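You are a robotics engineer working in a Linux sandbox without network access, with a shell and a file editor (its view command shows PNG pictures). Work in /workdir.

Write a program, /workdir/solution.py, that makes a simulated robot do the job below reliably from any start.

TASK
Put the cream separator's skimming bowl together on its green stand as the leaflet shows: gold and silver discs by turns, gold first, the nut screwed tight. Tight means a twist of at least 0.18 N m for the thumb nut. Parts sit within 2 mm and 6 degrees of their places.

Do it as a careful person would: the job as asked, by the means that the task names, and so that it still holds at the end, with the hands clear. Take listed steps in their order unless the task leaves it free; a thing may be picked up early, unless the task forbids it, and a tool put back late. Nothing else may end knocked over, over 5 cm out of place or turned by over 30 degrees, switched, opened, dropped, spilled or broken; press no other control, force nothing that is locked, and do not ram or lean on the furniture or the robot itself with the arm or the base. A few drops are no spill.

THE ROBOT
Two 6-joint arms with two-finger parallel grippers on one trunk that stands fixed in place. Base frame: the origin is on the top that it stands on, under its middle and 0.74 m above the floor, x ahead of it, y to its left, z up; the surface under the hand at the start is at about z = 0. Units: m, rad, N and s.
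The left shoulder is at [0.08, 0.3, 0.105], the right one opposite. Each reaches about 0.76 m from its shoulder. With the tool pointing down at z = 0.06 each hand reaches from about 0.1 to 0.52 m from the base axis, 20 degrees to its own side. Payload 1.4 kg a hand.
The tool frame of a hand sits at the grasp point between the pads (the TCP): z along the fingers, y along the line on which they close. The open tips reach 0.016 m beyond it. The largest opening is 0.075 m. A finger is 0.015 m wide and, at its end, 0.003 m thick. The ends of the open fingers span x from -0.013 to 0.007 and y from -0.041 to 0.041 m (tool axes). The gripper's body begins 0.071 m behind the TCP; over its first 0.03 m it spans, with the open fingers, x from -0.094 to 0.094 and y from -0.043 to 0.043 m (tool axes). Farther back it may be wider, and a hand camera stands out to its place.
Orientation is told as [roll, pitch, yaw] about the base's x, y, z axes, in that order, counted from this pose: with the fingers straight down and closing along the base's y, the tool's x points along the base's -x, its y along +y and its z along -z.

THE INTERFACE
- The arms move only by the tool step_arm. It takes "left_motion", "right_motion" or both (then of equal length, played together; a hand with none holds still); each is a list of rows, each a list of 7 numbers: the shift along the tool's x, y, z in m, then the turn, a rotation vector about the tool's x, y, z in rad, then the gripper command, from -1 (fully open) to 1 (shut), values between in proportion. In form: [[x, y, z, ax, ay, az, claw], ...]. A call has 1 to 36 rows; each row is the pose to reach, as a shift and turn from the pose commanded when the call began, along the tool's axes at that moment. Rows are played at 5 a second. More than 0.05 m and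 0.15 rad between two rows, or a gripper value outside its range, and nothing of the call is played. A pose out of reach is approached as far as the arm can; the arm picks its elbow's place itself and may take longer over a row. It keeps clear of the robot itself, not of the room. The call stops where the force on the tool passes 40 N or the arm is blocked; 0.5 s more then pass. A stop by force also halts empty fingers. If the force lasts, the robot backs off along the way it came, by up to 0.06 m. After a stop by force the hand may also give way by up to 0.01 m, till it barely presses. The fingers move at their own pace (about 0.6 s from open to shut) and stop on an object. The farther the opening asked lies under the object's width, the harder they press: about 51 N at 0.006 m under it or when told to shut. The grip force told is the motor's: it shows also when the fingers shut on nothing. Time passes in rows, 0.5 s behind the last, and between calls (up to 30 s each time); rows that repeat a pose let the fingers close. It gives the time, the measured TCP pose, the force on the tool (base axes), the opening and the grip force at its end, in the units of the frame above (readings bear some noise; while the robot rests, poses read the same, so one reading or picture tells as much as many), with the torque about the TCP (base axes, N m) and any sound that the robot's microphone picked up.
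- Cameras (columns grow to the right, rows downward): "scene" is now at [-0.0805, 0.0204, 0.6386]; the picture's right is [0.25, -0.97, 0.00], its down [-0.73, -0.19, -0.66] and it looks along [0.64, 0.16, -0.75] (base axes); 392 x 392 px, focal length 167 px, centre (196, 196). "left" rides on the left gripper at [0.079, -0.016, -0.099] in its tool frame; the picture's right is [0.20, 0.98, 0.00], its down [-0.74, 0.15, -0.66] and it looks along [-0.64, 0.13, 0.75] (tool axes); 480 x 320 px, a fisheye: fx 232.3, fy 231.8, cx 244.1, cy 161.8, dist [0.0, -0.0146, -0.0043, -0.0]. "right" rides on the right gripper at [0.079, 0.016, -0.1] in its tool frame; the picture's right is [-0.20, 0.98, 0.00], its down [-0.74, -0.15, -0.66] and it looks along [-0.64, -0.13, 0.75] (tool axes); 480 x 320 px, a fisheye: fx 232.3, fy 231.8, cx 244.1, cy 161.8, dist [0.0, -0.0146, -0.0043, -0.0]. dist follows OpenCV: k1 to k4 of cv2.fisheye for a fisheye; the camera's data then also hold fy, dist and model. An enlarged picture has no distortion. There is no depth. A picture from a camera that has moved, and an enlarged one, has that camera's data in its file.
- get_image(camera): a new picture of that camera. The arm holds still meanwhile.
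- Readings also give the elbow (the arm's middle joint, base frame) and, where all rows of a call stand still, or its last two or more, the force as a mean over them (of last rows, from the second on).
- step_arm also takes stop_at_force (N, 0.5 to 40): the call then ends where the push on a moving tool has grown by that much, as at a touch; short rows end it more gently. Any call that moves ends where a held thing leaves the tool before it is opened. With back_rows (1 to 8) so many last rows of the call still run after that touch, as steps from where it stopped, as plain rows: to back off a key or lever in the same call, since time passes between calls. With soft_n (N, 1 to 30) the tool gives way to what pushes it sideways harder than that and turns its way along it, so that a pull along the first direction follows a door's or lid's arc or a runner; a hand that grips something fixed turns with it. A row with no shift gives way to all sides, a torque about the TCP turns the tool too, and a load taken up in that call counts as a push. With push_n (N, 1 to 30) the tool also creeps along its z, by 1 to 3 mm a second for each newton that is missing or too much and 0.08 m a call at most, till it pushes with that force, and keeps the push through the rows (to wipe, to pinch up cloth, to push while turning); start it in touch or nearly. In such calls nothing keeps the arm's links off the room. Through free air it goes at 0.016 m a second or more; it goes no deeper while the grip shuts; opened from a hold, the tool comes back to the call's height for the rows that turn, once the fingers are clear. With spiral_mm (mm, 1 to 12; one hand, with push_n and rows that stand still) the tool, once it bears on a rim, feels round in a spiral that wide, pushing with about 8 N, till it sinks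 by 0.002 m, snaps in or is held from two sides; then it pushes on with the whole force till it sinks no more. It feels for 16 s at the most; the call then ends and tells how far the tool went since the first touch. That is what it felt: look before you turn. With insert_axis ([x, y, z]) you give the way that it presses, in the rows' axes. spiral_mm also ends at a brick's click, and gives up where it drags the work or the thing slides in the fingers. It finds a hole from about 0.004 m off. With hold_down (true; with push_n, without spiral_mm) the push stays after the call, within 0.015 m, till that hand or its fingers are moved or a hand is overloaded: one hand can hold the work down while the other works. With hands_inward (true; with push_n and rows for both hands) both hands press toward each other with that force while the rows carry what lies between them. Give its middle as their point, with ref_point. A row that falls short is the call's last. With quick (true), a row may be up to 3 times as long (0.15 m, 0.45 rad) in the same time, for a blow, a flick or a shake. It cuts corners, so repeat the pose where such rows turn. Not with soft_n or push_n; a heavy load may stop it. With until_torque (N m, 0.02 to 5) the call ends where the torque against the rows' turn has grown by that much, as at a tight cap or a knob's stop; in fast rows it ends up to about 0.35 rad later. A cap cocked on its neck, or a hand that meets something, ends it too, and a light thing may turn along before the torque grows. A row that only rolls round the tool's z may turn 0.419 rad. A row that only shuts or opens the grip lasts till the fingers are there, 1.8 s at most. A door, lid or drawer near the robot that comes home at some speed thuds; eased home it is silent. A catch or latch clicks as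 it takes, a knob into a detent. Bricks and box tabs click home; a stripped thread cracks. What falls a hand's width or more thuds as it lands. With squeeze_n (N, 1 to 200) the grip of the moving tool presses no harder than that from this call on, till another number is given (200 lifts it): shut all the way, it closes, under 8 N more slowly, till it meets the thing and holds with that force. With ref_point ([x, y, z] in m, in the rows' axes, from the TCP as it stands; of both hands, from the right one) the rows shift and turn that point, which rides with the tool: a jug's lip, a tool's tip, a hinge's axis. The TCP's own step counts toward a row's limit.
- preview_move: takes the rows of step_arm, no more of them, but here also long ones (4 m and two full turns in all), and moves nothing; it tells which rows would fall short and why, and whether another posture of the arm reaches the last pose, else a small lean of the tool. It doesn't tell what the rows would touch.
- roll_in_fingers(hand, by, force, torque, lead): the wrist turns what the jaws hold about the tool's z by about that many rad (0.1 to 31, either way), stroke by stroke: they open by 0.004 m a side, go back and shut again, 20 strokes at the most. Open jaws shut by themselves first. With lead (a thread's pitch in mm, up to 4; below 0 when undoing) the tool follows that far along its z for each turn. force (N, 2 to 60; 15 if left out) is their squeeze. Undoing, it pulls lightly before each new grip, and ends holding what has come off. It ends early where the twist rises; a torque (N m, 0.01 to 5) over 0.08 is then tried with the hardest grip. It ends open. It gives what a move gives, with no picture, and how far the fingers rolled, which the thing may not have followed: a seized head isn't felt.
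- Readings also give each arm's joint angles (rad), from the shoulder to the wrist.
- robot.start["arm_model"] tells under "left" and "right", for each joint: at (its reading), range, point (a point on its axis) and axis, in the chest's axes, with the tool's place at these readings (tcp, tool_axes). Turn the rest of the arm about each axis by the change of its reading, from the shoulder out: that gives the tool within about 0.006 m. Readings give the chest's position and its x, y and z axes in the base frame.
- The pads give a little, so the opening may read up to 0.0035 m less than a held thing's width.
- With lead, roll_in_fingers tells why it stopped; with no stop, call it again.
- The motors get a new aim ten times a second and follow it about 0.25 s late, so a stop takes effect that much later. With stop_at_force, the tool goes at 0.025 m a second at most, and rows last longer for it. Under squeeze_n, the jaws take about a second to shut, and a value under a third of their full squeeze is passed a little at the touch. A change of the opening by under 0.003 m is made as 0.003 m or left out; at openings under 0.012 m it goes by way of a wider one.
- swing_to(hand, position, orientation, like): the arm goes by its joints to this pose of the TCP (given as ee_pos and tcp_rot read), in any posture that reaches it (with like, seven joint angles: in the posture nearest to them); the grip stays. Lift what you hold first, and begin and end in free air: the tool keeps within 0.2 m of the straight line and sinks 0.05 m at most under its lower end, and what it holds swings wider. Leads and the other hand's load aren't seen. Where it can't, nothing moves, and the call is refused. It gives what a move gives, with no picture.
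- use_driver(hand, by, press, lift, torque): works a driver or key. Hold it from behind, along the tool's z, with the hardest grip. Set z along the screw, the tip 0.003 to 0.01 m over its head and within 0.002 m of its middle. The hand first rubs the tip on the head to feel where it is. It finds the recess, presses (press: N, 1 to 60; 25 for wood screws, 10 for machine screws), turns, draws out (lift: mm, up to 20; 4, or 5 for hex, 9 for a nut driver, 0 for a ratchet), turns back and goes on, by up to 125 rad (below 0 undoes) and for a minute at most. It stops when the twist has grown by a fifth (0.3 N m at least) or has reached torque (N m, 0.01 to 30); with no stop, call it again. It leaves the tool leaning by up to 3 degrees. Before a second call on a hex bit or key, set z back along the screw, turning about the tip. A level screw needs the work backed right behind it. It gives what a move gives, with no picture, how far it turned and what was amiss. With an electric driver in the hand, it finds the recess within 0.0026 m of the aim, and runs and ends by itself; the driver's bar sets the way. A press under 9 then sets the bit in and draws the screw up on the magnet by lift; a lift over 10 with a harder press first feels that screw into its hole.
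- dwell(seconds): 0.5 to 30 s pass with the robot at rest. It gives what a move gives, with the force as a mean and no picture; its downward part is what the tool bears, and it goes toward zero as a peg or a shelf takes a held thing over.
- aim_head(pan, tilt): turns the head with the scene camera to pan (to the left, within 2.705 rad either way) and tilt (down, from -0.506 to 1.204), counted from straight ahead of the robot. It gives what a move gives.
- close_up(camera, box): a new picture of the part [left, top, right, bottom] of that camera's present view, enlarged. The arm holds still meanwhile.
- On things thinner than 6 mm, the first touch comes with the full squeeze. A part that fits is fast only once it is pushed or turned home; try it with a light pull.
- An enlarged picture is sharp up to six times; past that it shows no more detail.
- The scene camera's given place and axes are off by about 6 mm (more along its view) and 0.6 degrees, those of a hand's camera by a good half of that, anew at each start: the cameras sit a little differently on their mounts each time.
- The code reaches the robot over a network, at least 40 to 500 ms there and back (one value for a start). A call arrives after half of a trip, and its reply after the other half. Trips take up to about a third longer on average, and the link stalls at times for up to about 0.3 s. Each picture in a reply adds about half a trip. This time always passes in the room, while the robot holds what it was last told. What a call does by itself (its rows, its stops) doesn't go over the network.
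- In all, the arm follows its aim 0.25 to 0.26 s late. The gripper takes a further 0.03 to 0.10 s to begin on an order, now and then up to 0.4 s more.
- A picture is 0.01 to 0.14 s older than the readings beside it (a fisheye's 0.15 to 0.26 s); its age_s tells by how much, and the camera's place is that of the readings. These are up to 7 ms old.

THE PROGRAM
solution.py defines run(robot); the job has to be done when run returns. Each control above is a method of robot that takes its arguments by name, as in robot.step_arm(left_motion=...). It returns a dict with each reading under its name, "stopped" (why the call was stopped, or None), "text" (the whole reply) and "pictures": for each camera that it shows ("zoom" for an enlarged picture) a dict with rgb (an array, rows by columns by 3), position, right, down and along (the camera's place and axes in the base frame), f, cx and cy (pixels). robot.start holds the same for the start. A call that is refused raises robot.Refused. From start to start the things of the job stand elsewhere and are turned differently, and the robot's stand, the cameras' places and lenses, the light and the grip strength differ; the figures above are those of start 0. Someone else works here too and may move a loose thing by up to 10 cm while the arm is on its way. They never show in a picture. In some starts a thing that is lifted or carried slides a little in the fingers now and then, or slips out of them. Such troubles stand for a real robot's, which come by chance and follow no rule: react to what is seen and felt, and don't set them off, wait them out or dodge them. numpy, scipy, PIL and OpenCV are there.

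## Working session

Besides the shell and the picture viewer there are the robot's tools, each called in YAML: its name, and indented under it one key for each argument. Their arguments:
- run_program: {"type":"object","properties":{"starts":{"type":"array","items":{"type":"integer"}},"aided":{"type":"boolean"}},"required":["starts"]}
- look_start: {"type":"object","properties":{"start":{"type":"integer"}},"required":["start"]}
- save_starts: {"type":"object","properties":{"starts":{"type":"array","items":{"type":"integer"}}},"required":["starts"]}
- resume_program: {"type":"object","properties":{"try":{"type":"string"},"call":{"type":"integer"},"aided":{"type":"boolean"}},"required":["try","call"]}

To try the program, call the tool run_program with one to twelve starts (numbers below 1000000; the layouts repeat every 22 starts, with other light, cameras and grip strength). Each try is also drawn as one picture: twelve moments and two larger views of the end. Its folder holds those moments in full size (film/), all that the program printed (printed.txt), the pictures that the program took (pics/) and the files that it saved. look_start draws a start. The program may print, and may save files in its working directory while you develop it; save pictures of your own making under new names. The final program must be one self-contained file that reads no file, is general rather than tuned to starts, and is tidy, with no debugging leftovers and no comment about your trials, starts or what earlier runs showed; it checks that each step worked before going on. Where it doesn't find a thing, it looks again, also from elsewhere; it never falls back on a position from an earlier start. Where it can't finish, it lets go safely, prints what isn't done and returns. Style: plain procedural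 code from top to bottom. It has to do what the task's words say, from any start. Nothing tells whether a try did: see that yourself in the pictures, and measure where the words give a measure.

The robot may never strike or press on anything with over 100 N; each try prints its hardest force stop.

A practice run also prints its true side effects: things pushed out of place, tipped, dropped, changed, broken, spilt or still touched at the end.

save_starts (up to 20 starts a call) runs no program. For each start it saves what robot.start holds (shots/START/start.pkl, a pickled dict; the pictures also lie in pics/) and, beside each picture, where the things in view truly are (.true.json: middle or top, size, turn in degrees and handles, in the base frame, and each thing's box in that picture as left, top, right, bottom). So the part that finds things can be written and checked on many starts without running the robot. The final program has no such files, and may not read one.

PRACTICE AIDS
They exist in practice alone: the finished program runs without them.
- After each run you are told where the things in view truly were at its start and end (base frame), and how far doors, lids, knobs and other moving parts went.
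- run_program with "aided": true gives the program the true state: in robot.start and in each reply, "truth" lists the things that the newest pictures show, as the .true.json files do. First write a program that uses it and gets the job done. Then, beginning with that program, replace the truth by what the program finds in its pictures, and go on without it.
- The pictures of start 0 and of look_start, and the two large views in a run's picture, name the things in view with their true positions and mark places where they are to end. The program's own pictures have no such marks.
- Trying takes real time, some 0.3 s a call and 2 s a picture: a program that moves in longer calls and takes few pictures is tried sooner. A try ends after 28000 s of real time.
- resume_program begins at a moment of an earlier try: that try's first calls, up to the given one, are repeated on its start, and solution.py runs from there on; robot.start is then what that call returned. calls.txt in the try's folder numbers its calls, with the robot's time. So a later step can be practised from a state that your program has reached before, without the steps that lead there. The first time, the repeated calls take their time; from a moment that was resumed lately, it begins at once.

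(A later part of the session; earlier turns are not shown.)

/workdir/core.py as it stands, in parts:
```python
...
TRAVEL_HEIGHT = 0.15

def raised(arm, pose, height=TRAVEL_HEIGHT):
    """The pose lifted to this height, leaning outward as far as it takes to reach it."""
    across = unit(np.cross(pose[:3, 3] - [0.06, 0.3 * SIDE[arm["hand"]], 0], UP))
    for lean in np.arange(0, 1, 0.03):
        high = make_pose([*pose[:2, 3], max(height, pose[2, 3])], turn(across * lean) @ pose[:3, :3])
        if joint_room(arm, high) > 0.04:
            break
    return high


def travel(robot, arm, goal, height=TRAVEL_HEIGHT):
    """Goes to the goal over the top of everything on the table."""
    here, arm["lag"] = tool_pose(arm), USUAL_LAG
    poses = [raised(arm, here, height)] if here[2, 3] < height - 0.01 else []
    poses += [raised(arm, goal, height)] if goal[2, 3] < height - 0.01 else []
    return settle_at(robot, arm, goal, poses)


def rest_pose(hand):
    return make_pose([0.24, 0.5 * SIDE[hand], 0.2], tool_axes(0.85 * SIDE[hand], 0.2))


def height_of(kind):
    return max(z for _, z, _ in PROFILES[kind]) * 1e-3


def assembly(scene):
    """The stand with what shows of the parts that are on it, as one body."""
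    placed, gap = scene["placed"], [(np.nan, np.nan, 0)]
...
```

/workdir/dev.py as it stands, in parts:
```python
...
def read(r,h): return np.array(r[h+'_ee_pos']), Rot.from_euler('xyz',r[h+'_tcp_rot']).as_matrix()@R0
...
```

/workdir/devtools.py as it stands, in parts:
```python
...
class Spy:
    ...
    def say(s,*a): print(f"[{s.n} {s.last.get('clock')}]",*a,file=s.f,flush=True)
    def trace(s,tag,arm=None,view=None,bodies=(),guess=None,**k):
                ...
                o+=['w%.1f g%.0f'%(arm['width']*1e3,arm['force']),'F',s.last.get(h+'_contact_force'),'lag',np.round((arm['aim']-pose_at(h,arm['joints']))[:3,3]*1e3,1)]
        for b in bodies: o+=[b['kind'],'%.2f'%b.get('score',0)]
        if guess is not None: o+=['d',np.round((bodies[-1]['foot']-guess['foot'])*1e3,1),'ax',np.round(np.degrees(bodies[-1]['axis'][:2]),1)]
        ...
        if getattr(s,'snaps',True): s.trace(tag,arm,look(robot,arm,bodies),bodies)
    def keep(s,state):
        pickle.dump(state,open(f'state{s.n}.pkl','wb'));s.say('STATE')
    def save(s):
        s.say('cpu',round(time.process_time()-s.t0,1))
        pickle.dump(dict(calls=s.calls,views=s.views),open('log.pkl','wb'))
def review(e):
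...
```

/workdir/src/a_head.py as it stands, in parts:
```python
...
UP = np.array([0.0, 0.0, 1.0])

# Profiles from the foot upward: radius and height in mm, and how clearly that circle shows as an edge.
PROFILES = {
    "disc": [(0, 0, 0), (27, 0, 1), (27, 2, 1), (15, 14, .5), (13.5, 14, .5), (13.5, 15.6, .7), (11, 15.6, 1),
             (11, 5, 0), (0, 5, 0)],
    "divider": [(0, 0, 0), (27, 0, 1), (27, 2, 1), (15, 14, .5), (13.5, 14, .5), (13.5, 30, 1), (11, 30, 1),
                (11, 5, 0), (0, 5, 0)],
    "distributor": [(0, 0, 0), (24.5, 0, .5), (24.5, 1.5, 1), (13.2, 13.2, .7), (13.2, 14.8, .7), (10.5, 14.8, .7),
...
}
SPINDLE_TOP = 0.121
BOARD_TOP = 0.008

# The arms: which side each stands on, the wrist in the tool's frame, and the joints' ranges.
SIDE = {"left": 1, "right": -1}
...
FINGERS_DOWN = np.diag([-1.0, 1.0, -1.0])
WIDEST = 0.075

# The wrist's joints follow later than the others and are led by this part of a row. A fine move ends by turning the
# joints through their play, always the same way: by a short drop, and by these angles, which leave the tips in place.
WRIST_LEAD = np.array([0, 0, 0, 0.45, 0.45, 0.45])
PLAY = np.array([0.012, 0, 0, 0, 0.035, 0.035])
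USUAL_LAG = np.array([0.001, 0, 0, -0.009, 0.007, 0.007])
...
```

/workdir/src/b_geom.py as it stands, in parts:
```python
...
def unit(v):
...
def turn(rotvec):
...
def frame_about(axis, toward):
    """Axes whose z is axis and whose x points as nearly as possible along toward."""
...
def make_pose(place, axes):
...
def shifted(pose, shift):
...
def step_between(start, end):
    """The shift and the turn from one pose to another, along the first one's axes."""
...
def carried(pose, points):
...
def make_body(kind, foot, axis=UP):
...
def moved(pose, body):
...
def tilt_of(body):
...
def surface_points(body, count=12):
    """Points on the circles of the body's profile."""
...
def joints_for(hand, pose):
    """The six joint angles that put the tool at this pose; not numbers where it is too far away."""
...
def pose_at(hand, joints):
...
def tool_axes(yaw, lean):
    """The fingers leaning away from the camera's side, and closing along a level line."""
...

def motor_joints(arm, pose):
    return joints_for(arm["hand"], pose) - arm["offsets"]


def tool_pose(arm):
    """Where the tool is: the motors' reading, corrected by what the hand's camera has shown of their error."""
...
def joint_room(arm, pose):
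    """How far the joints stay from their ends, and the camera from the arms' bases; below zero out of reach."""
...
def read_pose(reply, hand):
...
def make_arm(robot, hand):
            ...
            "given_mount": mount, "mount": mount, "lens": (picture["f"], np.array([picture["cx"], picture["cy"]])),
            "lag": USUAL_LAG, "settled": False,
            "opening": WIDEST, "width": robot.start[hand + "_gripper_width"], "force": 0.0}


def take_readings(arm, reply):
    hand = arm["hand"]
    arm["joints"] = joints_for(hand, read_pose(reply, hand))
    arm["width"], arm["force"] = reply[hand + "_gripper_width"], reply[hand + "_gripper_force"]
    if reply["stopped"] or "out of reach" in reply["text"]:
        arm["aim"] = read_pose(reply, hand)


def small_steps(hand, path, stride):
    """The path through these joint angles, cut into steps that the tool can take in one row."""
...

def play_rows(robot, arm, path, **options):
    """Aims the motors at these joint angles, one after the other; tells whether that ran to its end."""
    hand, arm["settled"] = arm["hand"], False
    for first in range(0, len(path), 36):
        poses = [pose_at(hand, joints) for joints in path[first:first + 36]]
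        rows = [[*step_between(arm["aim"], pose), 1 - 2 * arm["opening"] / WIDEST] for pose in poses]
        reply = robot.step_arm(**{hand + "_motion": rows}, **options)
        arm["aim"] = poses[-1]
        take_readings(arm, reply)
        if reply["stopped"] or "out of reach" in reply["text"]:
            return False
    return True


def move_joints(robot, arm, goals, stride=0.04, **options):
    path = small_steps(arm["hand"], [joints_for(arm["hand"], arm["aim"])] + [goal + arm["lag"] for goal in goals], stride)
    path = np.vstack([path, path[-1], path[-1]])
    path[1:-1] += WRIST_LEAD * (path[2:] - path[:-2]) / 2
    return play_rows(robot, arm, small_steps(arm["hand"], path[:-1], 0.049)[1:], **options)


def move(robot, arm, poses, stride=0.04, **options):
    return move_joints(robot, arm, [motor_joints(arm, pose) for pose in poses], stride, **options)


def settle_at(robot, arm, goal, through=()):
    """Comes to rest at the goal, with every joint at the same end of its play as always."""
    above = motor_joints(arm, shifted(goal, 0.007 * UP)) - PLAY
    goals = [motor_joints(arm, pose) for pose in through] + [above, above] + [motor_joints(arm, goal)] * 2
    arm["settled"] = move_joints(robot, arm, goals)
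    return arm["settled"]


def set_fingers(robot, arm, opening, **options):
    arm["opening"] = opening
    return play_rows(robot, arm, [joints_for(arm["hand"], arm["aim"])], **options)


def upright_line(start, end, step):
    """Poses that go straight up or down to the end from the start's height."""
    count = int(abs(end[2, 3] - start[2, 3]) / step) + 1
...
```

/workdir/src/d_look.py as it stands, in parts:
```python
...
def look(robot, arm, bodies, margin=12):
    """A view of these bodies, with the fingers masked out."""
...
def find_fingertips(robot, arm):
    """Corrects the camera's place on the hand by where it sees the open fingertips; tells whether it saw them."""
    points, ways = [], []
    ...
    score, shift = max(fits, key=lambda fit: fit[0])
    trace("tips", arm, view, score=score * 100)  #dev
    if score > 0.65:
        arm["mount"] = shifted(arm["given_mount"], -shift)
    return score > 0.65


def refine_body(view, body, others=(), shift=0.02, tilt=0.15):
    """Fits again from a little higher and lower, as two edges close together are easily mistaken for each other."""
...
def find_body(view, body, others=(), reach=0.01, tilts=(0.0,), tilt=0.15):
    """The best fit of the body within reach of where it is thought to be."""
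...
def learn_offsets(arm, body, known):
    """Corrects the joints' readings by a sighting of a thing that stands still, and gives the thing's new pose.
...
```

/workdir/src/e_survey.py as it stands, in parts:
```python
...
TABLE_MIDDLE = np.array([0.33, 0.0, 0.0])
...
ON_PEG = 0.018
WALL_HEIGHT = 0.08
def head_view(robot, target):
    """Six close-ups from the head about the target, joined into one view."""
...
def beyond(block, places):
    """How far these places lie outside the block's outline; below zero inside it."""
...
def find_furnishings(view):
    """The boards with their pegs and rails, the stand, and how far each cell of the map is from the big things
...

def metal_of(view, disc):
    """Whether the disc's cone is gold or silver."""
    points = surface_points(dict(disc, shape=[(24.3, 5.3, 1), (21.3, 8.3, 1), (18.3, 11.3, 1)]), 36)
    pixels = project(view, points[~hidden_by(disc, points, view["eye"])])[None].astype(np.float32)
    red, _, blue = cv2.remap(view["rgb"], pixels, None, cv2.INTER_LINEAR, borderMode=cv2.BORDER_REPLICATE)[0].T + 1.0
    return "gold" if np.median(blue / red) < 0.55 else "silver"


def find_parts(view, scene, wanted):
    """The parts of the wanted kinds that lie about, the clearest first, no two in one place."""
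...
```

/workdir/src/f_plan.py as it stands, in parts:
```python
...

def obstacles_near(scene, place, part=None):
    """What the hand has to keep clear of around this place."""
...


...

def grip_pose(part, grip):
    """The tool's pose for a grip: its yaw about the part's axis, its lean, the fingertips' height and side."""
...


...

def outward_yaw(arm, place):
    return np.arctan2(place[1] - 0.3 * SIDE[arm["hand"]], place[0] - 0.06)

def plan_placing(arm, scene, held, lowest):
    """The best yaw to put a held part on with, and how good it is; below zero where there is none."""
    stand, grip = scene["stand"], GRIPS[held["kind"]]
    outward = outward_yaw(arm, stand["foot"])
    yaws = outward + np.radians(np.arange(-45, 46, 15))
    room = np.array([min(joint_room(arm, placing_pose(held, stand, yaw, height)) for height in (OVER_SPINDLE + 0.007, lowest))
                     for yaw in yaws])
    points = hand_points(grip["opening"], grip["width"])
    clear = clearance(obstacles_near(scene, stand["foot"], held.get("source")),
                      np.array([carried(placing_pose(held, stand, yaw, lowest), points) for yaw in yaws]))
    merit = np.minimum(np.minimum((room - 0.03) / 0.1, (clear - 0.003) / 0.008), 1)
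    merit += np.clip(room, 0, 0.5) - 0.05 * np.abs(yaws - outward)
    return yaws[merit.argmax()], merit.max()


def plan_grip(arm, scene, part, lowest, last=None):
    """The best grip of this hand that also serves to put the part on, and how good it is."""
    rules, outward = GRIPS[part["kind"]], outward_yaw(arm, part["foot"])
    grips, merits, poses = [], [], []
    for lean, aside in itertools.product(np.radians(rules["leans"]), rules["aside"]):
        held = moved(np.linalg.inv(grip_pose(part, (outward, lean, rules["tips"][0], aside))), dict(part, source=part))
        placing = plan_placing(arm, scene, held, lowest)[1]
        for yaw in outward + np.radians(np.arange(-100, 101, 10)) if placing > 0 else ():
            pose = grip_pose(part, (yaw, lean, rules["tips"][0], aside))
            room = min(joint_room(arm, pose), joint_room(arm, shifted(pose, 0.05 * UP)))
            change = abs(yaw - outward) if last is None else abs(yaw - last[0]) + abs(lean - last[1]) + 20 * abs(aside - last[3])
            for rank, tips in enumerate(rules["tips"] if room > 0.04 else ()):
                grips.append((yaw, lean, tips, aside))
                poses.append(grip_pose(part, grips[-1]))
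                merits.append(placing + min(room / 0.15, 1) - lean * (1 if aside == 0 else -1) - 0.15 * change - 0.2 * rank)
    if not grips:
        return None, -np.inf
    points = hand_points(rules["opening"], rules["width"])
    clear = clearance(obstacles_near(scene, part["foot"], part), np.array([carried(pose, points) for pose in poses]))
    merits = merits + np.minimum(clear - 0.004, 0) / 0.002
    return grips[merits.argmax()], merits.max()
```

```bash
cd /workdir && cp -r src tmp/src_before_flow && python - <<'E'
p='src/a_head.py';s=open(p).read()
s+='''

class Trouble(Exception):
    """A step has not gone as it should; the text tells how."""


def require(condition, otherwise):
    if not condition:
        raise Trouble(otherwise)
'''
open(p,'w').write(s)

p='src/b_geom.py';s=open(p).read()
s=s.replace('''def take_readings(arm, reply):
    hand = arm["hand"]
    arm["joints"] = joints_for(hand, read_pose(reply, hand))
    arm["width"], arm["force"] = reply[hand + "_gripper_width"], reply[hand + "_gripper_force"]
    if reply["stopped"] or "out of reach" in reply["text"]:
        arm["aim"] = read_pose(reply, hand)


''','')
a=s.index("def play_rows");b=s.index("def upright_line")
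s=s[:a]+'''def play_rows(robot, arm, path, **options):
    """Aims the motors at these joint angles, one after the other; tells whether a stop on torque ended that."""
    hand, arm["settled"] = arm["hand"], False
    for first in range(0, len(path), 36):
        poses = [pose_at(hand, joints) for joints in path[first:first + 36]]
        rows = [[*step_between(arm["aim"], pose), 1 - 2 * arm["opening"] / WIDEST] for pose in poses]
        reply = robot.step_arm(**{hand + "_motion": rows}, **options)
        arm["aim"], arm["joints"] = poses[-1], joints_for(hand, read_pose(reply, hand))
        arm["width"], arm["force"] = reply[hand + "_gripper_width"], reply[hand + "_gripper_force"]
        if reply["stopped"] or "out of reach" in reply["text"]:
            arm["aim"] = read_pose(reply, hand)
            require("torque grew" in str(reply["stopped"]), reply["stopped"] or "a pose was out of reach")
            return True
    return False


def move_joints(robot, arm, goals, stride=0.04, **options):
    require(np.isfinite(goals).all(), "a pose was out of reach")
    path = small_steps(arm["hand"], [joints_for(arm["hand"], arm["aim"])] + [goal + arm["lag"] for goal in goals], stride)
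    path = np.vstack([path, path[-1], path[-1]])
    path[1:-1] += WRIST_LEAD * (path[2:] - path[:-2]) / 2
    return play_rows(robot, arm, small_steps(arm["hand"], path[:-1], 0.049)[1:], **options)


def move(robot, arm, poses, stride=0.04, **options):
    return move_joints(robot, arm, [motor_joints(arm, pose) for pose in poses], stride, **options)


def settle_at(robot, arm, goal, through=()):
    """Comes to rest at the goal, with every joint at the same end of its play as always."""
    above = motor_joints(arm, shifted(goal, 0.007 * UP)) - PLAY
    move_joints(robot, arm, [motor_joints(arm, pose) for pose in through] + [above, above] + [motor_joints(arm, goal)] * 2)
    arm["settled"] = True


def set_fingers(robot, arm, opening, **options):
    arm["opening"] = opening
    play_rows(robot, arm, [joints_for(arm["hand"], arm["aim"])], **options)


'''+s[b:]
s+='''

def raised(arm, pose, height=TRAVEL_HEIGHT):
    """The pose lifted to this height, leaning outward as far as it takes to reach it."""
    across = unit(np.cross(pose[:3, 3] - [0.06, 0.3 * SIDE[arm["hand"]], 0], UP))
    poses = [make_pose([*pose[:2, 3], max(height, pose[2, 3])], turn(across * lean) @ pose[:3, :3]) for lean in np.arange(0, 1, 0.03)]
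    return max(poses, key=lambda high: min(joint_room(arm, high), 0.04))


def travel(robot, arm, goal, height=TRAVEL_HEIGHT):
    """Goes to the goal over the top of everything on the table."""
    here, arm["lag"] = tool_pose(arm), USUAL_LAG
    poses = [raised(arm, here, height)] if here[2, 3] < height - 0.01 else []
    poses += [raised(arm, goal, height)] if goal[2, 3] < height - 0.01 else []
    settle_at(robot, arm, goal, poses)


def rise(robot, arm, by):
    here = tool_pose(arm)
    move(robot, arm, [raised(arm, here, pose[2, 3]) for pose in upright_line(here, shifted(here, UP * by), 0.014)])


def park(robot, arm):
    """Takes the arm aside, out of the head's view and of the other arm's way."""
    rest = make_pose([0.24, 0.5 * SIDE[arm["hand"]], 0.2], tool_axes(0.85 * SIDE[arm["hand"]], 0.2))
    if np.linalg.norm(tool_pose(arm)[:3, 3] - rest[:3, 3]) > 0.04:
        travel(robot, arm, rest)
'''
open(p,'w').write(s)
p='src/a_head.py';s=open(p).read()
s=s.replace("WIDEST = 0.075\n","WIDEST = 0.075\nTRAVEL_HEIGHT = 0.16\n")
open(p,'w').write(s)

p='src/d_look.py';s=open(p).read()
s=s.replace('''    """Corrects the camera's place on the hand by where it sees the open fingertips; tells whether it saw them."""''','''    """How far from their given place the hand's camera sees the open fingertips; None if it does not see them."""''')
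s=s.replace('''    trace("tips", arm, view, score=score * 100)  #dev
    if score > 0.65:
        arm["mount"] = shifted(arm["given_mount"], -shift)
    return score > 0.65
''','''    trace("tips", arm, view, score=score * 100, shift=shift * 1e3)  #dev
    return shift if score > 0.65 else None


def calibrate_camera(robot, arm):
    """Corrects the camera's place on the hand, once it has seen the fingertips alike against two backgrounds."""
    shifts = [find_fingertips(robot, arm)]
    for x, y in ((0.25, 0.25), (0.3, 0.12), (0.36, 0.22), (0.24, 0.14)):
        place = np.array([x, y * SIDE[arm["hand"]], 0.17])
        travel(robot, arm, raised(arm, make_pose(place, tool_axes(outward_yaw(arm, place) / 2, 0.1))))
        shifts = [shift for shift in shifts + [find_fingertips(robot, arm)] if shift is not None]
        alike = [shift for shift in shifts if np.linalg.norm(shift - shifts[-1]) < 0.0015]
        if len(alike) > 1:
            shifts = alike
            break
    if shifts:
        arm["mount"] = shifted(arm["given_mount"], -np.median(shifts, axis=0))
''')
open(p,'w').write(s)

p='src/f_plan.py';s=open(p).read()
a=s.index("def obstacles_near");b=s.index("def grip_pose")
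s=s[:a]+'''def clearance(scene, body, poses, part):
    """How far the hand stays in each pose from everything round the body, bar the part that it takes or holds."""
    rules = GRIPS[part["kind"]]
    points = np.array([carried(pose, hand_points(rules["opening"], rules["width"])) for pose in poses])
    near = [thing for thing in scene["parts"] + scene["pegs"] if thing is not part and apart(thing, body) < 0.19]
    near += [scene["stand"]] * bool(apart(scene["stand"], body) > 0.03)
    solids = [np.array([[0, 0, 3, 0.004]])] + [ground_solid(block) for block in scene["blocks"]]
    solids += [solid(surface_points(thing)) for thing in near]
    gaps = [(points @ planes[:, :3].T + planes[:, 3]).max(axis=-1) for planes in solids]
    gaps.append(np.maximum(room_at(scene, points) - 0.005, points[..., 2] - WALL_HEIGHT))
    return np.min(gaps, axis=0).min(axis=-1)


'''+s[b:]
a=s.index("def outward_yaw");b=s.index("def plan_placing")
oy=s[a:b]
s=s[:a]+'''def plan_placing(arm, scene, held, lowest):
    """The best yaw to put a held part on with, and how good it is; below zero where there is none."""
    stand = scene["stand"]
    outward = outward_yaw(arm, stand["foot"])
    yaws = outward + np.radians(np.arange(-45, 46, 15))
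    room = np.array([min(joint_room(arm, placing_pose(held, stand, yaw, height)) for height in (OVER_SPINDLE + 0.007, lowest))
                     for yaw in yaws])
    clear = clearance(scene, stand, [placing_pose(held, stand, yaw, lowest) for yaw in yaws], held["source"])
    merit = np.minimum(np.minimum((room - 0.03) / 0.1, (clear - 0.003) / 0.008), 1)
    merit += np.clip(room, 0, 0.5) - 0.05 * np.abs(yaws - outward)
    return yaws[merit.argmax()], merit.max()


def turning_range(arm, stand, held):
    """The lowest and the highest yaw that the hand can turn the held nut to."""
    outward = outward_yaw(arm, stand["foot"])
    yaws = [yaw for yaw in outward + np.radians(np.arange(-80, 81, 5))
            if all(joint_room(arm, placing_pose(held, stand, yaw, height)) > 0.1 for height in (0.106, 0.12))]
    return min(yaws, default=outward), max(yaws, default=outward)


def plan_grip(arm, scene, part, lowest):
    """The best grip of this hand that also serves to put the part on, and how good it is."""
    rules, outward = GRIPS[part["kind"]], outward_yaw(arm, part["foot"])
    failed = [yaw for hand, thing, yaw in scene["failures"] if hand == arm["hand"] and apart(thing, part) < 0.015]
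    heights = rules["tips"] if apart(part, scene["stand"]) > 0.03 else rules["tips"][-1:]
    grips, merits, poses = [], [], []
    for lean, aside in itertools.product(np.radians(rules["leans"]), rules["aside"]):
        held = moved(np.linalg.inv(grip_pose(part, (outward, lean, heights[0], aside))), dict(part, source=part))
        merit = plan_placing(arm, scene, held, lowest)[1]
        if merit < 0:
            continue
        merit += -lean if aside == 0 else lean
        if part["kind"] == "nut":
            merit += np.ptp(turning_range(arm, scene["stand"], held))
        for yaw in outward + np.radians(np.arange(-100, 101, 10)):
            pose = grip_pose(part, (yaw, lean, heights[0], aside))
            room = min(joint_room(arm, pose), joint_room(arm, shifted(pose, 0.05 * UP)))
            again = sum(0.2 + 0.4 * (abs(yaw - old) < 0.4) for old in failed)
            for rank, tips in enumerate(heights if room > 0.04 else ()):
                grips.append((yaw, lean, tips, aside))
                poses.append(grip_pose(part, grips[-1]))
                merits.append(merit + min(room / 0.15, 1) - 0.15 * abs(yaw - outward) - 0.2 * rank - again)
    if not grips:
        return None, -np.inf
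    merits = merits + np.minimum(clearance(scene, part, poses, part) - 0.004, 0) / 0.002
    return grips[merits.argmax()], merits.max()
'''
s=s.replace('''    points = np.array([carried(pose, hand_points(rules["opening"], rules["width"])) for pose in poses])
''','''    hand = hand_points(rules["opening"], rules["width"])
    points = np.array([carried(pose, hand) for pose in poses])
''')
open(p,'w').write(s)
p='src/b_geom.py';s=open(p).read()
s=s.replace("def motor_joints",oy+"def motor_joints")
open(p,'w').write(s)

p='src/e_survey.py';s=open(p).read()
a=s.index("def find_parts")
s=s[:a]+'''def add_parts(view, scene):
    """Adds to the scene the parts that are still missing from it, the clearest first, no two in one place."""
    wanted = [kind for kind, _, _ in STEPS[len(scene["placed"]):]]
    for part in scene["parts"]:
        wanted.remove(part["kind"])
    fits = [fit for kind in sorted(set(wanted)) for fit in candidates(view, scene, kind, wanted.count(kind) * 3 // 2 + 5)]
    for fit in sorted(fits, key=lambda fit: -fit["score"]):
        part = resting(scene, on_level(view, fit, 0.012))
        part = resting(scene, on_level(view, fit, part["foot"][2]))
        others = scene["parts"] + [scene["stand"]] + (scene["pegs"] if part["foot"][2] != ON_PEG else [])
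        alone = all(apart(part, other) > 0.75 * max(radius_of(part), radius_of(other)) for other in others)
        if fit["score"] > 0.55 and fit["kind"] in wanted and alone:
            wanted.remove(fit["kind"])
            scene["parts"].append(dict(part, metal=metal_of(view, fit)))
    trace("parts", None, view, scene["parts"] + [scene["stand"]])  #dev


def survey(robot, arms, scene):
    """Learns from the head's camera what lies where."""
    for arm in arms:
        park(robot, arm)
    for aside in (0.0, 0.05, -0.05):
        view = head_view(robot, TABLE_MIDDLE + [aside, aside, 0])
        furnishings = find_furnishings(view)
        if furnishings:
            break
    require(furnishings, "the boards and the stand are not to be seen")
    scene.update(furnishings, parts=[])
    add_parts(view, scene)
    for arm in arms:
        if arm["stand"] is None or apart(arm["stand"], scene["stand"]) > 0.025:
            arm["stand"] = dict(scene["stand"], sighted=False)


def search_from_above(robot, arms, scene, kind, metal):
    """Looks over the table with the hands' cameras until such a part is found."""
    for arm in arms:
        for x, y in ((0.22, 0.12), (0.34, 0.1), (0.4, 0.3), (0.26, 0.33)):
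            if not parts_like(scene, kind, metal):
                place = np.array([x, y * SIDE[arm["hand"]], 0.2])
                travel(robot, arm, raised(arm, make_pose(place, tool_axes(outward_yaw(arm, place) / 2, 0.0))))
                add_parts(look(robot, arm, [make_body("hood", tool_pose(arm)[:3, 3] * [1, 1, 0] + [0.06, 0, 0])], 80), scene)
        park(robot, arm)


def parts_like(scene, kind, metal):
    return [part for part in scene["parts"] if (part["kind"], part["metal"]) == (kind, metal)]
'''
s=s.replace('''def metal_of(view, disc):
    """Whether the disc's cone is gold or silver."""
''','''def metal_of(view, disc):
    """Whether a disc's cone is gold or silver; None for the other parts."""
    if disc["kind"] != "disc":
        return None
''')
open(p,'w').write(s)

p='src/a_head.py';s=open(p).read()
s=s.replace("SPINDLE_TOP = 0.121\n",'''SPINDLE_TOP = 0.121
THREAD_TOP = 0.118
THREAD_PITCH = 0.00175
''').replace('''# Profiles from''','''# The leaflet's steps: the kind of part, a disc's metal, and the height of the part's seat over the table.
DISC_SEATS = 0.044 + 0.00365 * np.arange(9)
STEPS = [("ring", None, 0.036), ("distributor", None, 0.041),
         *[("disc", metal, seat) for metal, seat in zip(("gold", "silver") * 4, DISC_SEATS)],
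         ("divider", None, DISC_SEATS[8]), ("hood", None, 0.041), ("nut", None, 0.108)]

# Profiles from''')
open(p,'w').write(s)
p='src/b_geom.py';s=open(p).read()
s=s.replace('''            "lag": USUAL_LAG, "settled": False,
''','''            "lag": USUAL_LAG, "settled": False, "stand": None, "held": None,
''')
open(p,'w').write(s)
E
cat > src/g_steps.py <<'E'


# ---------------------------------------------------------------- taking a part and putting it on

# How each kind of part goes on: the heights at which it is lined up, each with the miss allowed there, the height of
# its hole, the height by which that is threaded, and how far over its seat it is let go.
FITS = {
    "ring": {"stops": ((OVER_SPINDLE, 0.006), (0.053, 0.001)), "hole": 0.0, "threaded": None, "drop": 0.006},
    "distributor": {"stops": ((OVER_SPINDLE, 0.0015),), "hole": 0.013, "threaded": 0.098, "drop": 0.005},
    "disc": {"stops": ((OVER_SPINDLE, 0.005), (0.094, 0.0018)), "hole": 0.014, "threaded": None, "drop": 0.009},
    "divider": {"stops": ((OVER_SPINDLE, 0.005), (0.096, 0.0015)), "hole": 0.014, "threaded": None, "drop": 0.003},
    "hood": {"stops": ((OVER_SPINDLE, 0.004), (0.085, 0.0012)), "hole": 0.06, "threaded": None, "drop": 0.0},
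    "nut": {"stops": ((OVER_SPINDLE - 0.002, 0.0012),), "hole": 0.0, "threaded": None, "drop": 0.0},
}


def height_of(kind):
    return max(z for _, z, _ in PROFILES[kind]) * 1e-3


def assembly(stand, placed):
    """The stand with what shows of the parts that are on it, as one body."""
    kinds, gap = [kind for kind, _ in placed], [(np.nan, np.nan, 0)]
    shown = placed[kinds.index("hood"):] if "hood" in kinds else placed[1:-1][:1] + placed[-1:]
    shape = list(PROFILES["stand"])
    for kind, height in shown:
        shape += gap + [(r, z + height * 1e3, weight) for r, z, weight in PROFILES[kind]]
    discs = [height * 1e3 for kind, height in placed if kind in ("disc", "divider")]
    if len(discs) > 1 and "hood" not in kinds:
        shape += gap + [(0, discs[0], 0), (26.9, discs[0], 0), (26.9, discs[-1], 0), (0, discs[-1], 0)]
    return dict(stand, shape=shape)


def holds(arm, kind):
    """Whether the fingers are closed on something as wide as this kind of part."""
    width = GRIPS[kind]["width"]
    return max(0.0015, width - 0.0045) < arm["width"] < width + 0.002 and arm["force"] > 5


def shut_on(robot, arm, kind, squeeze):
    set_fingers(robot, arm, 0.0, squeeze_n=squeeze)
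    if not holds(arm, kind):
        set_fingers(robot, arm, 0.0)
    trace("shut", arm)  #dev
    require(holds(arm, kind), f"the fingers missed the {kind}")


def sight_part(robot, arm, scene, part, guess, reach):
    """Finds the part with the hand's camera, and gives its pose."""
    view = look(robot, arm, [guess], 12 + reach * 1500)
    others = [dict(other, foot=other["foot"] + guess["foot"] - part["foot"]) for other in scene["parts"]
              if other is not part and apart(other, part) < 0.1]
    found = find_body(view, guess, others, reach, (0, 0.2) if reach > 0.012 else (0,))
    trace("sight", arm, view, [found], guess=guess)  #dev
    require(found["score"] > 0.5 and metal_of(view, found) == part["metal"], f"the {part['kind']} is not where it was")
    return learn_offsets(arm, found, (*part["foot"][:2], part["foot"][2] if tilt_of(part) == 0 else None))


def take(robot, arm, scene, part, grip):
    """Grips the part and lifts it."""
    kind, rules = part["kind"], GRIPS[part["kind"]]
    hover = max(0.045, height_of(kind) + 0.018 - grip[2], SPINDLE_TOP * (apart(part, scene["stand"]) < 0.03) - part["foot"][2])
    arm["opening"] = rules["opening"]
    travel(robot, arm, raised(arm, shifted(grip_pose(part, grip), UP * hover), 0.0))
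    found = sight_part(robot, arm, scene, part, part, 0.03)
    require(np.linalg.norm(found["axis"] - part["axis"]) < 0.15, f"the {kind} does not lie as it did")
    above, near = (shifted(grip_pose(found, grip), UP * height) for height in (hover, 0.012))
    settle_at(robot, arm, near, [raised(arm, pose, 0.0) for pose in [above] + upright_line(above, near, 0.02)[:-1]])
    for looks_left in (3, 2, 1, 0):
        found = sight_part(robot, arm, scene, part, found, 0.006)
        goal = grip_pose(found, grip)
        miss = (goal - tool_pose(arm))[:2, 3]
        trace("miss", arm, miss=miss * 1e3)  #dev
        if np.linalg.norm(miss) < 0.002 or not looks_left:
            break
        settle_at(robot, arm, shifted(goal, UP * 0.012))
    goal = shifted(goal, -UP * 0.003 * (grip[2] > -0.004 and kind == "disc"))
    move(robot, arm, upright_line(tool_pose(arm), goal, 0.006))
    trace("down", arm, err=step_between(goal, tool_pose(arm)) * 1e3)  #dev
    shut_on(robot, arm, kind, rules["squeeze"])
    held = dict(moved(np.linalg.inv(tool_pose(arm)), found), source=part)
    arm["held"] = dict(held, foot=held["foot"] * [1, 0, 1] + [0, grip[3], 0])
    rise(robot, arm, 0.04)
    require(holds(arm, kind), f"the {kind} slipped out")


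def sight_both(robot, arm, scene):
    """Finds the held part and the stand in one picture, and gives both."""
    kind, reach = arm["held"]["kind"], 0.008 if arm["stand"]["sighted"] else 0.03
    require(holds(arm, kind), f"the {kind} slipped out")
    guess = assembly(arm["stand"], scene["placed"])
    view = look(robot, arm, [moved(tool_pose(arm), arm["held"]), guess], 6 + reach * 700)
    part = find_body(view, moved(tool_pose(arm), arm["held"]), [guess], 0.006)
    if part["score"] < 0.55:
        part = max(part, find_body(view, moved(tool_pose(arm), arm["held"]), [guess], 0.015, (0, 0.25)), key=lambda fit: fit["score"])
    stand = find_body(view, guess, [part], reach, tilt=0.05)
    if stand["score"] < 0.55:
        stand = max(stand, find_body(view, guess, [part], 0.03, tilt=0.05), key=lambda fit: fit["score"])
    trace("both", arm, view, [part, stand], guess=guess)  #dev
    require(part["score"] > 0.42, f"the {kind} is not to be seen in the fingers")
    arm["held"], arm["stand"]["sighted"] = moved(np.linalg.inv(tool_pose(arm)), part), False
    require(stand["score"] > 0.42, "the stand is not where it was")
    stand = learn_offsets(arm, stand, (*scene["stand"]["foot"][:2], 0.0))
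    return moved(tool_pose(arm), arm["held"]), stand


def line_up(robot, arm, scene, yaw, height, tolerance):
    """Brings the held part in line with the spindle at this height."""
    hole = FITS[arm["held"]["kind"]]["hole"]
    for looks in range(8):
        part, stand = sight_both(robot, arm, scene)
        meeting = min(height + hole, SPINDLE_TOP)
        arm["stand"] = dict(stand, foot=stand["foot"] + (stand["axis"] - UP) * meeting, axis=UP, sighted=True)
        miss = part["foot"] + (part["axis"] - UP) * hole - arm["stand"]["foot"]
        trace("line up", arm, miss=miss * 1e3, tilt=np.degrees(part["axis"][:2]), foot=arm["held"]["foot"] * 1e3)  #dev
        slack = 1 + 0.2 * max(0, looks - 2)
        if np.linalg.norm(miss[:2]) < tolerance * slack and tilt_of(part) < 0.035 * slack:
            return
        goal = placing_pose(arm["held"], arm["stand"], yaw, height)
        require(joint_room(arm, shifted(goal, 0.007 * UP)) > 0, f"the {part['kind']} has turned in the fingers")
        settle_at(robot, arm, goal)
    raise Trouble(f"the {part['kind']} does not come in line with the spindle")


def bring(robot, arm, scene, lowest):
    """Carries the held part to the spindle and lines it up; gives the yaw that it goes on with."""
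    yaw, _ = plan_placing(arm, scene, arm["held"], lowest)
    for height, tolerance in FITS[arm["held"]["kind"]]["stops"]:
        goal = placing_pose(arm["held"], arm["stand"], yaw, height)
        if height > SPINDLE_TOP:
            goal = raised(arm, goal, goal[2, 3] + (0.002 if arm["stand"]["sighted"] else 0.012))
            travel(robot, arm, goal, goal[2, 3])
        else:
            settle_at(robot, arm, goal, upright_line(tool_pose(arm), goal, 0.012)[:-1])
        line_up(robot, arm, scene, yaw, height, tolerance)
    return yaw


def lower(robot, arm, yaw, height, stride):
    """Takes the held part straight down to this height; where it bears on an edge, feels round for the way in."""
    goal = placing_pose(arm["held"], arm["stand"], yaw, height)
    move(robot, arm, upright_line(tool_pose(arm), goal, stride))
    trace("lowered", arm, err=(tool_pose(arm) - goal)[:3, 3] * 1e3)  #dev
    for radius in (0.003, 0.006):
        if tool_pose(arm)[2, 3] > goal[2, 3] + 0.005:
            circle = [shifted(goal, radius * np.array([np.cos(a), np.sin(a), 0])) for a in np.linspace(0, 2 * np.pi, 9)]
            move(robot, arm, circle + [goal])
            trace("wiggled", arm, err=(tool_pose(arm) - goal)[:3, 3] * 1e3)  #dev
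    require(tool_pose(arm)[2, 3] < goal[2, 3] + 0.006, f"the {arm['held']['kind']} does not go down")


def let_go(robot, arm):
    set_fingers(robot, arm, min(WIDEST, GRIPS[arm["held"]["kind"]]["width"] + 0.01))
    arm["held"] = None
    rise(robot, arm, 0.04)


def put_on(robot, arm, scene, seat):
    """Lowers the held part onto its seat and lets it go."""
    rules = FITS[arm["held"]["kind"]]
    yaw = bring(robot, arm, scene, seat + rules["drop"])
    if rules["threaded"]:
        lower(robot, arm, yaw, rules["threaded"], 0.005)
    lower(robot, arm, yaw, seat + rules["drop"], 0.007)
    let_go(robot, arm)


def sight_on_stand(robot, arm, scene, kind, height):
    """Finds a part at about this height on the stand; gives its pose over the stand's foot, and its metal."""
    stand = assembly(arm["stand"], scene["placed"])
    view = look(robot, arm, [stand, make_body(kind, stand["foot"] + UP * height)], 12)
    both = find_body(view, assembly(arm["stand"], scene["placed"] + [(kind, height)]), (), 0.008, tilt=0.05)
    part = make_body(kind, both["foot"] + both["axis"] * height, both["axis"])
    stand = refine_body(view, dict(stand, foot=both["foot"], axis=both["axis"]), [part], 0.002, 0.02)
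    part = refine_body(view, part, [stand])
    if part["score"] < 0.55:
        guesses = [dict(part, foot=stand["foot"] + stand["axis"] * z) for z in np.arange(height, SPINDLE_TOP, 0.015)]
        part = max([part] + [find_body(view, guess, [stand], 0.012, (0, 0.2)) for guess in guesses], key=lambda fit: fit["score"])
    found = moved(np.linalg.inv(make_pose(stand["foot"], frame_about(stand["axis"], [1, 0, 0]))), part)
    trace("on stand", arm, view, [part, stand], foot=(found["foot"] - UP * height) * 1e3, tilt=np.degrees(found["axis"][:2]), metal=str(metal_of(view, part)))  #dev
    return dict(found, metal=metal_of(view, part))


def is_seated(found, metal, seat):
    return found["score"] > 0.5 and found["metal"] == metal and tilt_of(found) < 0.08 and np.linalg.norm(found["foot"] - UP * seat) < 0.002


# ---------------------------------------------------------------- screwing the nut on

RUNNING_TORQUE, TIGHT_TORQUE = 0.18, 0.3


def turn_nut(robot, arm, start, end, height, step, wait, **options):
    """After waiting some rows for the fingers, swings the hand about the spindle; tells whether the torque ended that."""
    yaws = [start] * wait + list(np.linspace(start, end, int(abs(end - start) / step) + 2)[1:])
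    return move(robot, arm, [placing_pose(arm["held"], arm["stand"], yaw, height) for yaw in yaws], 0.048, **options)


def yaw_of(arm):
    pose = tool_pose(arm)
    return np.arctan2(-pose[0, 1], pose[1, 1])


def grip_anew(robot, arm, yaw, height, squeeze):
    arm["opening"] = GRIPS["nut"]["opening"]
    turn_nut(robot, arm, yaw_of(arm), yaw, height, 0.13, 2)
    shut_on(robot, arm, "nut", squeeze)


def screw_on(robot, arm, scene, seat):
    """Starts the held nut on the thread, runs it down stroke by stroke, and tightens it."""
    yaw = bring(robot, arm, scene, seat)
    low, high = turning_range(arm, arm["stand"], arm["held"])
    move(robot, arm, upright_line(tool_pose(arm), placing_pose(arm["held"], arm["stand"], yaw, THREAD_TOP - 0.005), 0.005))
    turn_nut(robot, arm, yaw, low, THREAD_TOP - 0.005, 0.1, 0, until_torque=RUNNING_TORQUE)
    nut = sight_on_stand(robot, arm, scene, "nut", THREAD_TOP)
    require(is_seated(nut, None, THREAD_TOP), "the nut does not sit on the thread")
    run_down(robot, arm, scene, nut["foot"][2], seat, low, high)


def run_down(robot, arm, scene, height, seat, low, high):
    stops = 0
    for stroke in range(int(16 * np.pi / max(high - low, 0.5)) + 6):
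        grip_anew(robot, arm, high, height, GRIPS["nut"]["squeeze"])
        stopped = turn_nut(robot, arm, high, low, height - 0.001, 0.13, 0, until_torque=RUNNING_TORQUE)
        height = max(seat, height - THREAD_PITCH * (high - yaw_of(arm)) / (2 * np.pi))
        trace("stroke", arm, height=height * 1e3, yaw=np.degrees(yaw_of(arm)), nut=robot.nut())  #dev
        if stopped or stroke % 5 == 2 or height == seat:
            nut = sight_on_stand(robot, arm, scene, "nut", height)
            height = nut["foot"][2] if nut["score"] > 0.5 else height
        if stopped and height < seat + 0.0015 and tighten(robot, arm, seat, (low + high) / 2):
            let_go(robot, arm)
            return
        stops = stops + 1 if stopped else 0
        require(stops < 4, "the nut jams on the thread")
    raise Trouble("the nut does not run down")


def tighten(robot, arm, seat, middle):
    """Turns the nut slowly with a firm grip; tells whether it stood against the torque twice."""
    grip_anew(robot, arm, middle + 0.3, seat, 50)
    for most in (0.5, 0.3):
        yaw = yaw_of(arm)
        stopped = turn_nut(robot, arm, yaw, yaw - most, seat, 0.018, 0, until_torque=TIGHT_TORQUE)
        trace("tighten", arm, by=np.degrees(yaw - yaw_of(arm)), nut=robot.nut())  #dev
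        if not stopped:
            return False
    return True
E
cat > src/h_run.py <<'E'


# ---------------------------------------------------------------- the job

def set_down(robot, arm, scene):
    """Puts the held part down on the nearest free, level spot."""
    held, choices = arm["held"], []
    things = [thing for thing in scene["parts"] if thing is not held["source"]] + scene["pegs"] + [scene["stand"]]
    for x, y in itertools.product(np.arange(0.2, 0.5, 0.02), np.arange(-0.34, 0.35, 0.02)):
        spot = resting(scene, make_body(held["kind"], [x, y, 0]))
        free = min([abs(beyond(block, spot["foot"][:2])) for block in scene["blocks"]] + [room_at(scene, spot["foot"]) - 0.03]
                   + [apart(thing, spot) - radius_of(thing) - 0.01 for thing in things]) - radius_of(held)
        goal = placing_pose(held, spot, outward_yaw(arm, spot["foot"]), -0.001)
        room = min(joint_room(arm, goal), joint_room(arm, shifted(goal, UP * 0.05)))
        choices.append((min(free / 0.03, room / 0.2, 1) - np.linalg.norm((goal - tool_pose(arm))[:2, 3]), goal))
    goal = max(choices, key=lambda choice: choice[0])[1]
    travel(robot, arm, shifted(goal, UP * 0.04), OVER_SPINDLE + 0.04)
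    move(robot, arm, upright_line(tool_pose(arm), goal, 0.006))
    let_go(robot, arm)


def free_hand(robot, arm, scene):
    """Leaves the hand empty and above the work, whatever it was doing."""
    if arm["held"] is not None and holds(arm, arm["held"]["kind"]):
        if apart(moved(tool_pose(arm), arm["held"]), arm["stand"]) < 0.03:
            rise(robot, arm, max(0.0, OVER_SPINDLE + 0.005 - moved(tool_pose(arm), arm["held"])["foot"][2]))
        set_down(robot, arm, scene)
    elif tool_pose(arm)[2, 3] < TRAVEL_HEIGHT:
        arm["held"] = None
        set_fingers(robot, arm, min(WIDEST, max(arm["opening"], arm["width"] + 0.008)))
        rise(robot, arm, 0.04)


def inspect(robot, arm, scene, kind, seat, turned):
    """Looks at the stand afresh, from a little to one side."""
    yaw = outward_yaw(arm, arm["stand"]["foot"]) + turned
    arm["opening"] = WIDEST
    place = arm["stand"]["foot"] + [0, 0, SPINDLE_TOP + 0.012]
    travel(robot, arm, raised(arm, make_pose(place, tool_axes(yaw, 0.3)), 0.0))
    return sight_on_stand(robot, arm, scene, kind, seat)


def choose_part(arms, scene, kind, metal, seat):
    """The part of this sort that is best to take, with the hand and the grip for it."""
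    plans = [(*plan_grip(arm, scene, part, seat + FITS[kind]["drop"]), arm, part) for part in parts_like(scene, kind, metal) for arm in arms]
    require(plans, f"no {metal or ''} {kind} is to be found")
    grip, merit, arm, part = max(plans, key=lambda plan: plan[1] + 0.3 * (tool_pose(plan[2])[0, 3] > 0.3))
    trace("PART", arm, kind=f"{kind} {metal}", foot=part["foot"] * 1e3, tilt=np.degrees(tilt_of(part)), grip=np.r_[np.degrees(grip[:2]), np.array(grip[2:]) * 1e3] if grip else 0, merit=merit)  #dev
    require(grip, f"the {kind} is out of reach")
    return arm, part, grip


def do_step(robot, arms, scene, kind, metal, seat):
    """Puts one part on, and tries anew where that fails."""
    for attempt in range(6):
        if not parts_like(scene, kind, metal):
            survey(robot, arms, scene)
        if not parts_like(scene, kind, metal):
            search_from_above(robot, arms, scene, kind, metal)
        arm, part, grip = choose_part(arms, scene, kind, metal, seat)
        keep((scene, arms))  #dev
        park(robot, arms[arm is arms[0]])
        try:
            take(robot, arm, scene, part, grip)
            (screw_on if kind == "nut" else put_on)(robot, arm, scene, seat)
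            found = sight_on_stand(robot, arm, scene, kind, seat)
            if not is_seated(found, metal, seat):
                found = inspect(robot, arm, scene, kind, seat, 0.4)
            require(is_seated(found, metal, seat), f"the {kind} is not on its seat")
            scene["parts"] = [other for other in scene["parts"] if other is not part]
            return
        except (Trouble, robot.Refused) as trouble:
            print(f"Trying again: {trouble}")
            trace("TROUBLE", arm, text=str(trouble))  #dev
            scene["failures"].append((arm["hand"], part, grip[0]))
            free_hand(robot, arm, scene)
            survey(robot, arms, scene)
    raise Trouble(f"the {kind} does not go on")


def run(robot):
    arms, scene = [make_arm(robot, hand) for hand in SIDE], {"placed": [], "parts": [], "failures": []}
    try:
        for arm in arms:
            calibrate_camera(robot, arm)
            park(robot, arm)
        for kind, metal, seat in STEPS:
            do_step(robot, arms, scene, kind, metal, seat)
            scene["placed"].append((kind, seat))
        print("The bowl is together and its nut is tight.")
    except (Trouble, robot.Refused) as trouble:
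        print(f"Stopped: {trouble}. Not on yet:", ", ".join(kind for kind, _, _ in STEPS[len(scene["placed"]):]))
    for arm in arms:
        park(robot, arm)
E
python build.py && python - <<'E'
s=open('devtools.py').read()
s=s.replace("    def keep(s,state):","""    def nut(s):
        t={o['name']:o for o in s.truth or []};n=t.get('thumb nut',{});return str((n.get('foot_top_z'),n.get('yaw'),s.last.get('left_wrist_torque',[0]*3)[2],s.last.get('right_wrist_torque',[0]*3)[2]))
    def keep(s,state):""")
s=s.replace("o=[tag]\n","o=[tag]\n        if tag in('PART','TROUBLE'): s.save(False)\n")
s=s.replace("""    def save(s):
        s.say('cpu',round(time.process_time()-s.t0,1))
        pickle.dump""","""    def save(s,end=True):
        if not end: return
        s.say('cpu',round(time.process_time()-s.t0,1))
        pickle.dump""")
s=s.replace("        for b in bodies: o+=","        for b in bodies if tag!='parts' or len(bodies)!=14 else ():o+=")
open('devtools.py','w').write(s)
E
cat > tmp/pl.py <<'E'
import sys;sys.path.insert(0,'/workdir')
from devtools import *
core.trace=lambda *a,**k:None
SC=pickle.load(open('tmp/scenes.pkl','rb'))
class R: pass
for s,S in SC.items():
    r=R();r.start=pickle.load(open(f'shots/{s}/start.pkl','rb'));arms=[make_arm(r,h) for h in SIDE];S.update(placed=[],failures=[]);o=[];t=time.time()
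    for k,m,seat in STEPS:
        a,p,g=choose_part(arms,S,k,m,seat);me=plan_grip(a,S,p,seat+FITS[k]['drop'])[1]
        o.append(f"{k[:3]}{a['hand'][0].upper()}{np.degrees(g[0]):.0f}/{np.degrees(g[1]):.0f}/{g[2]*1e3:.0f}:{me:.1f}")
        if k=='nut': o.append(str(np.round(np.degrees(turning_range(a,S['stand'],moved(np.linalg.inv(grip_pose(p,g)),p))))))
        S['parts']=[q for q in S['parts'] if q is not p];S['placed'].append((k,seat))
    print(s,' '.join(o),'%.0fs'%(time.time()-t))
E
python tmp/pl.py
```

```text
1 rinL-73/45/0:3.3 disR16/30/18:2.0 disL2/20/-5:2.1 disL-17/20/-5:2.1 disL-12/20/-5:2.1 disR91/30/-5:1.9 disL53/20/-5:1.9 disR61/25/-3:1.7 disL-73/20/-2:1.7 disL-48/20/-3:-1.2 divR17/30/16:1.4 hooR2/30/14:2.0 nutL-67/40/3:4.4 [-113.   37.] 18s
2 rinL-65/45/0:3.3 disR13/35/18:1.9 disL-10/25/-5:2.1 disL-52/25/-5:2.1 disL12/25/-5:2.0 disL-13/25/-5:2.1 disR4/30/-3:1.7 disL12/25/-5:2.0 disL108/20/0:0.9 disL-8/25/-5:2.0 divL-21/30/16:1.9 hooR-0/35/14:1.9 nutL-75/45/3:4.1 [-105.   35.] 15s
4 rinL-66/45/0:3.3 disR15/30/18:2.0 disL-14/20/-5:2.1 disL-2/20/-5:2.1 disL-0/20/-5:2.1 disL-17/20/-5:2.1 disL32/20/-5:2.0 disL-53/25/-5:2.1 disL-9/20/-3:1.7 disL9/20/-5:2.0 divR84/30/16:1.6 hooR-3/30/14:2.0 nutR2/35/3:4.3 [-21. 119.] 18s
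5 rinL-76/45/0:3.3 disR14/30/18:2.0 disL11/25/-5:2.0 disL1/25/-5:2.1 disL32/25/-5:2.0 disL-52/25/-5:2.1 disL-27/25/-3:1.8 disL-14/25/-5:2.1 disL-47/20/0:1.1 disL-0/25/-5:2.0 divR-7/50/16:1.4 hooR-0/30/14:2.0 nutR0/35/3:4.2 [-20. 110.] 17s
6 rinL-58/45/0:3.3 disR15/30/18:1.9 disL-12/25/-5:2.1 disL-15/25/-5:2.1 disL11/25/-5:2.0 disL11/25/-5:2.0 disL31/25/-5:2.0 disL-1/25/-5:2.0 disL-67/25/-3:1.9 disL-29/25/0:1.1 divL-51/30/16:2.0 hooR4/30/14:2.0 nutL-67/45/3:4.2 [-107.   33.] 16s
7 rinL-68/45/0:3.3 disR18/35/18:1.9 disL9/25/-5:2.1 disL8/25/-5:2.1 disL-6/25/-5:2.1 disL-8/25/-5:2.1 disL-66/25/-3:1.9 disL-88/25/-5:1.9 disL122/15/-2:1.3 disL-70/15/0:1.2 divL-16/25/16:1.9 hooL-74/35/14:1.9 nutL-63/40/3:4.4 [-108.   42.] 18s
8 rinL-76/45/0:3.3 disR16/30/18:2.0 disL-12/25/-5:2.1 disL1/25/-5:2.1 disL-0/25/-5:2.1 disL-53/25/-5:2.1 disL-7/25/-3:1.7 disL-17/25/-5:2.1 disL-56/35/0:0.0 disL-5/25/-5:2.0 divL-35/35/16:1.4 hooR-2/30/14:2.0 nutR2/35/3:4.2 [-18. 112.] 18s
9 rinL-66/45/0:3.3 disL-58/30/18:2.0 disL-13/25/-5:2.0 disL-16/25/-5:2.0 disL10/25/-5:2.0 disL10/25/-5:2.0 disL30/25/-5:1.9 disR66/30/-5:2.0 disL-107/25/0:1.0 disL-55/25/0:1.1 divR24/30/16:1.9 hooR10/30/14:1.9 nutR2/40/3:4.1 [-24. 106.] 18s
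10 rinL-69/45/0:3.3 disR20/30/18:1.9 disL1/25/-5:2.1 disL-16/25/-5:2.1 disL-12/25/-5:2.1 disL12/25/-5:2.0 disL40/25/-5:2.0 disL6/25/-5:2.0 disL-22/25/-3:1.7 disL-40/20/0:1.1 divR21/30/16:1.9 hooR0/30/14:1.9 nutL-67/45/3:4.3 [-110.   40.] 19s
11 rinL-66/45/0:3.3 disR15/30/18:2.0 disL-62/25/-5:2.1 disL-54/25/-5:2.1 disL-14/25/-5:2.1 disL-17/25/-5:2.1 disL39/25/-5:1.9 disR68/25/-5:2.0 disL39/25/-5:1.9 disL39/25/-5:1.9 divR-27/30/16:1.7 hooR-1/30/14:2.0 nutR-10/35/3:4.1 [-22. 108.] 17s
12 rinL-67/45/0:3.3 disR16/30/18:2.0 disL-13/25/-5:2.1 disL-54/25/-5:2.1 disL9/25/-5:2.0 disL-17/25/-5:2.1 disL-53/25/0:1.3 disL-3/25/-5:2.0 disL-64/20/0:1.1 disL30/35/0:0.8 divR24/30/16:2.0 hooR9/30/14:2.0 nutL-76/45/3:4.3 [-117.   33.] 17s
15 rinL-67/45/0:3.3 disR20/30/18:1.9 disL3/25/-5:2.1 disL-13/25/-5:2.1 disL-10/25/-5:2.1 disL2/25/-5:2.0 disL35/25/-5:2.0 disL-27/15/0:1.1 disL0/25/-3:1.7 disL2/50/-5:-0.7 divR23/30/16:2.0 hooR1/30/14:2.0 nutL-61/45/3:4.3 [-112.   38.] 15s
```

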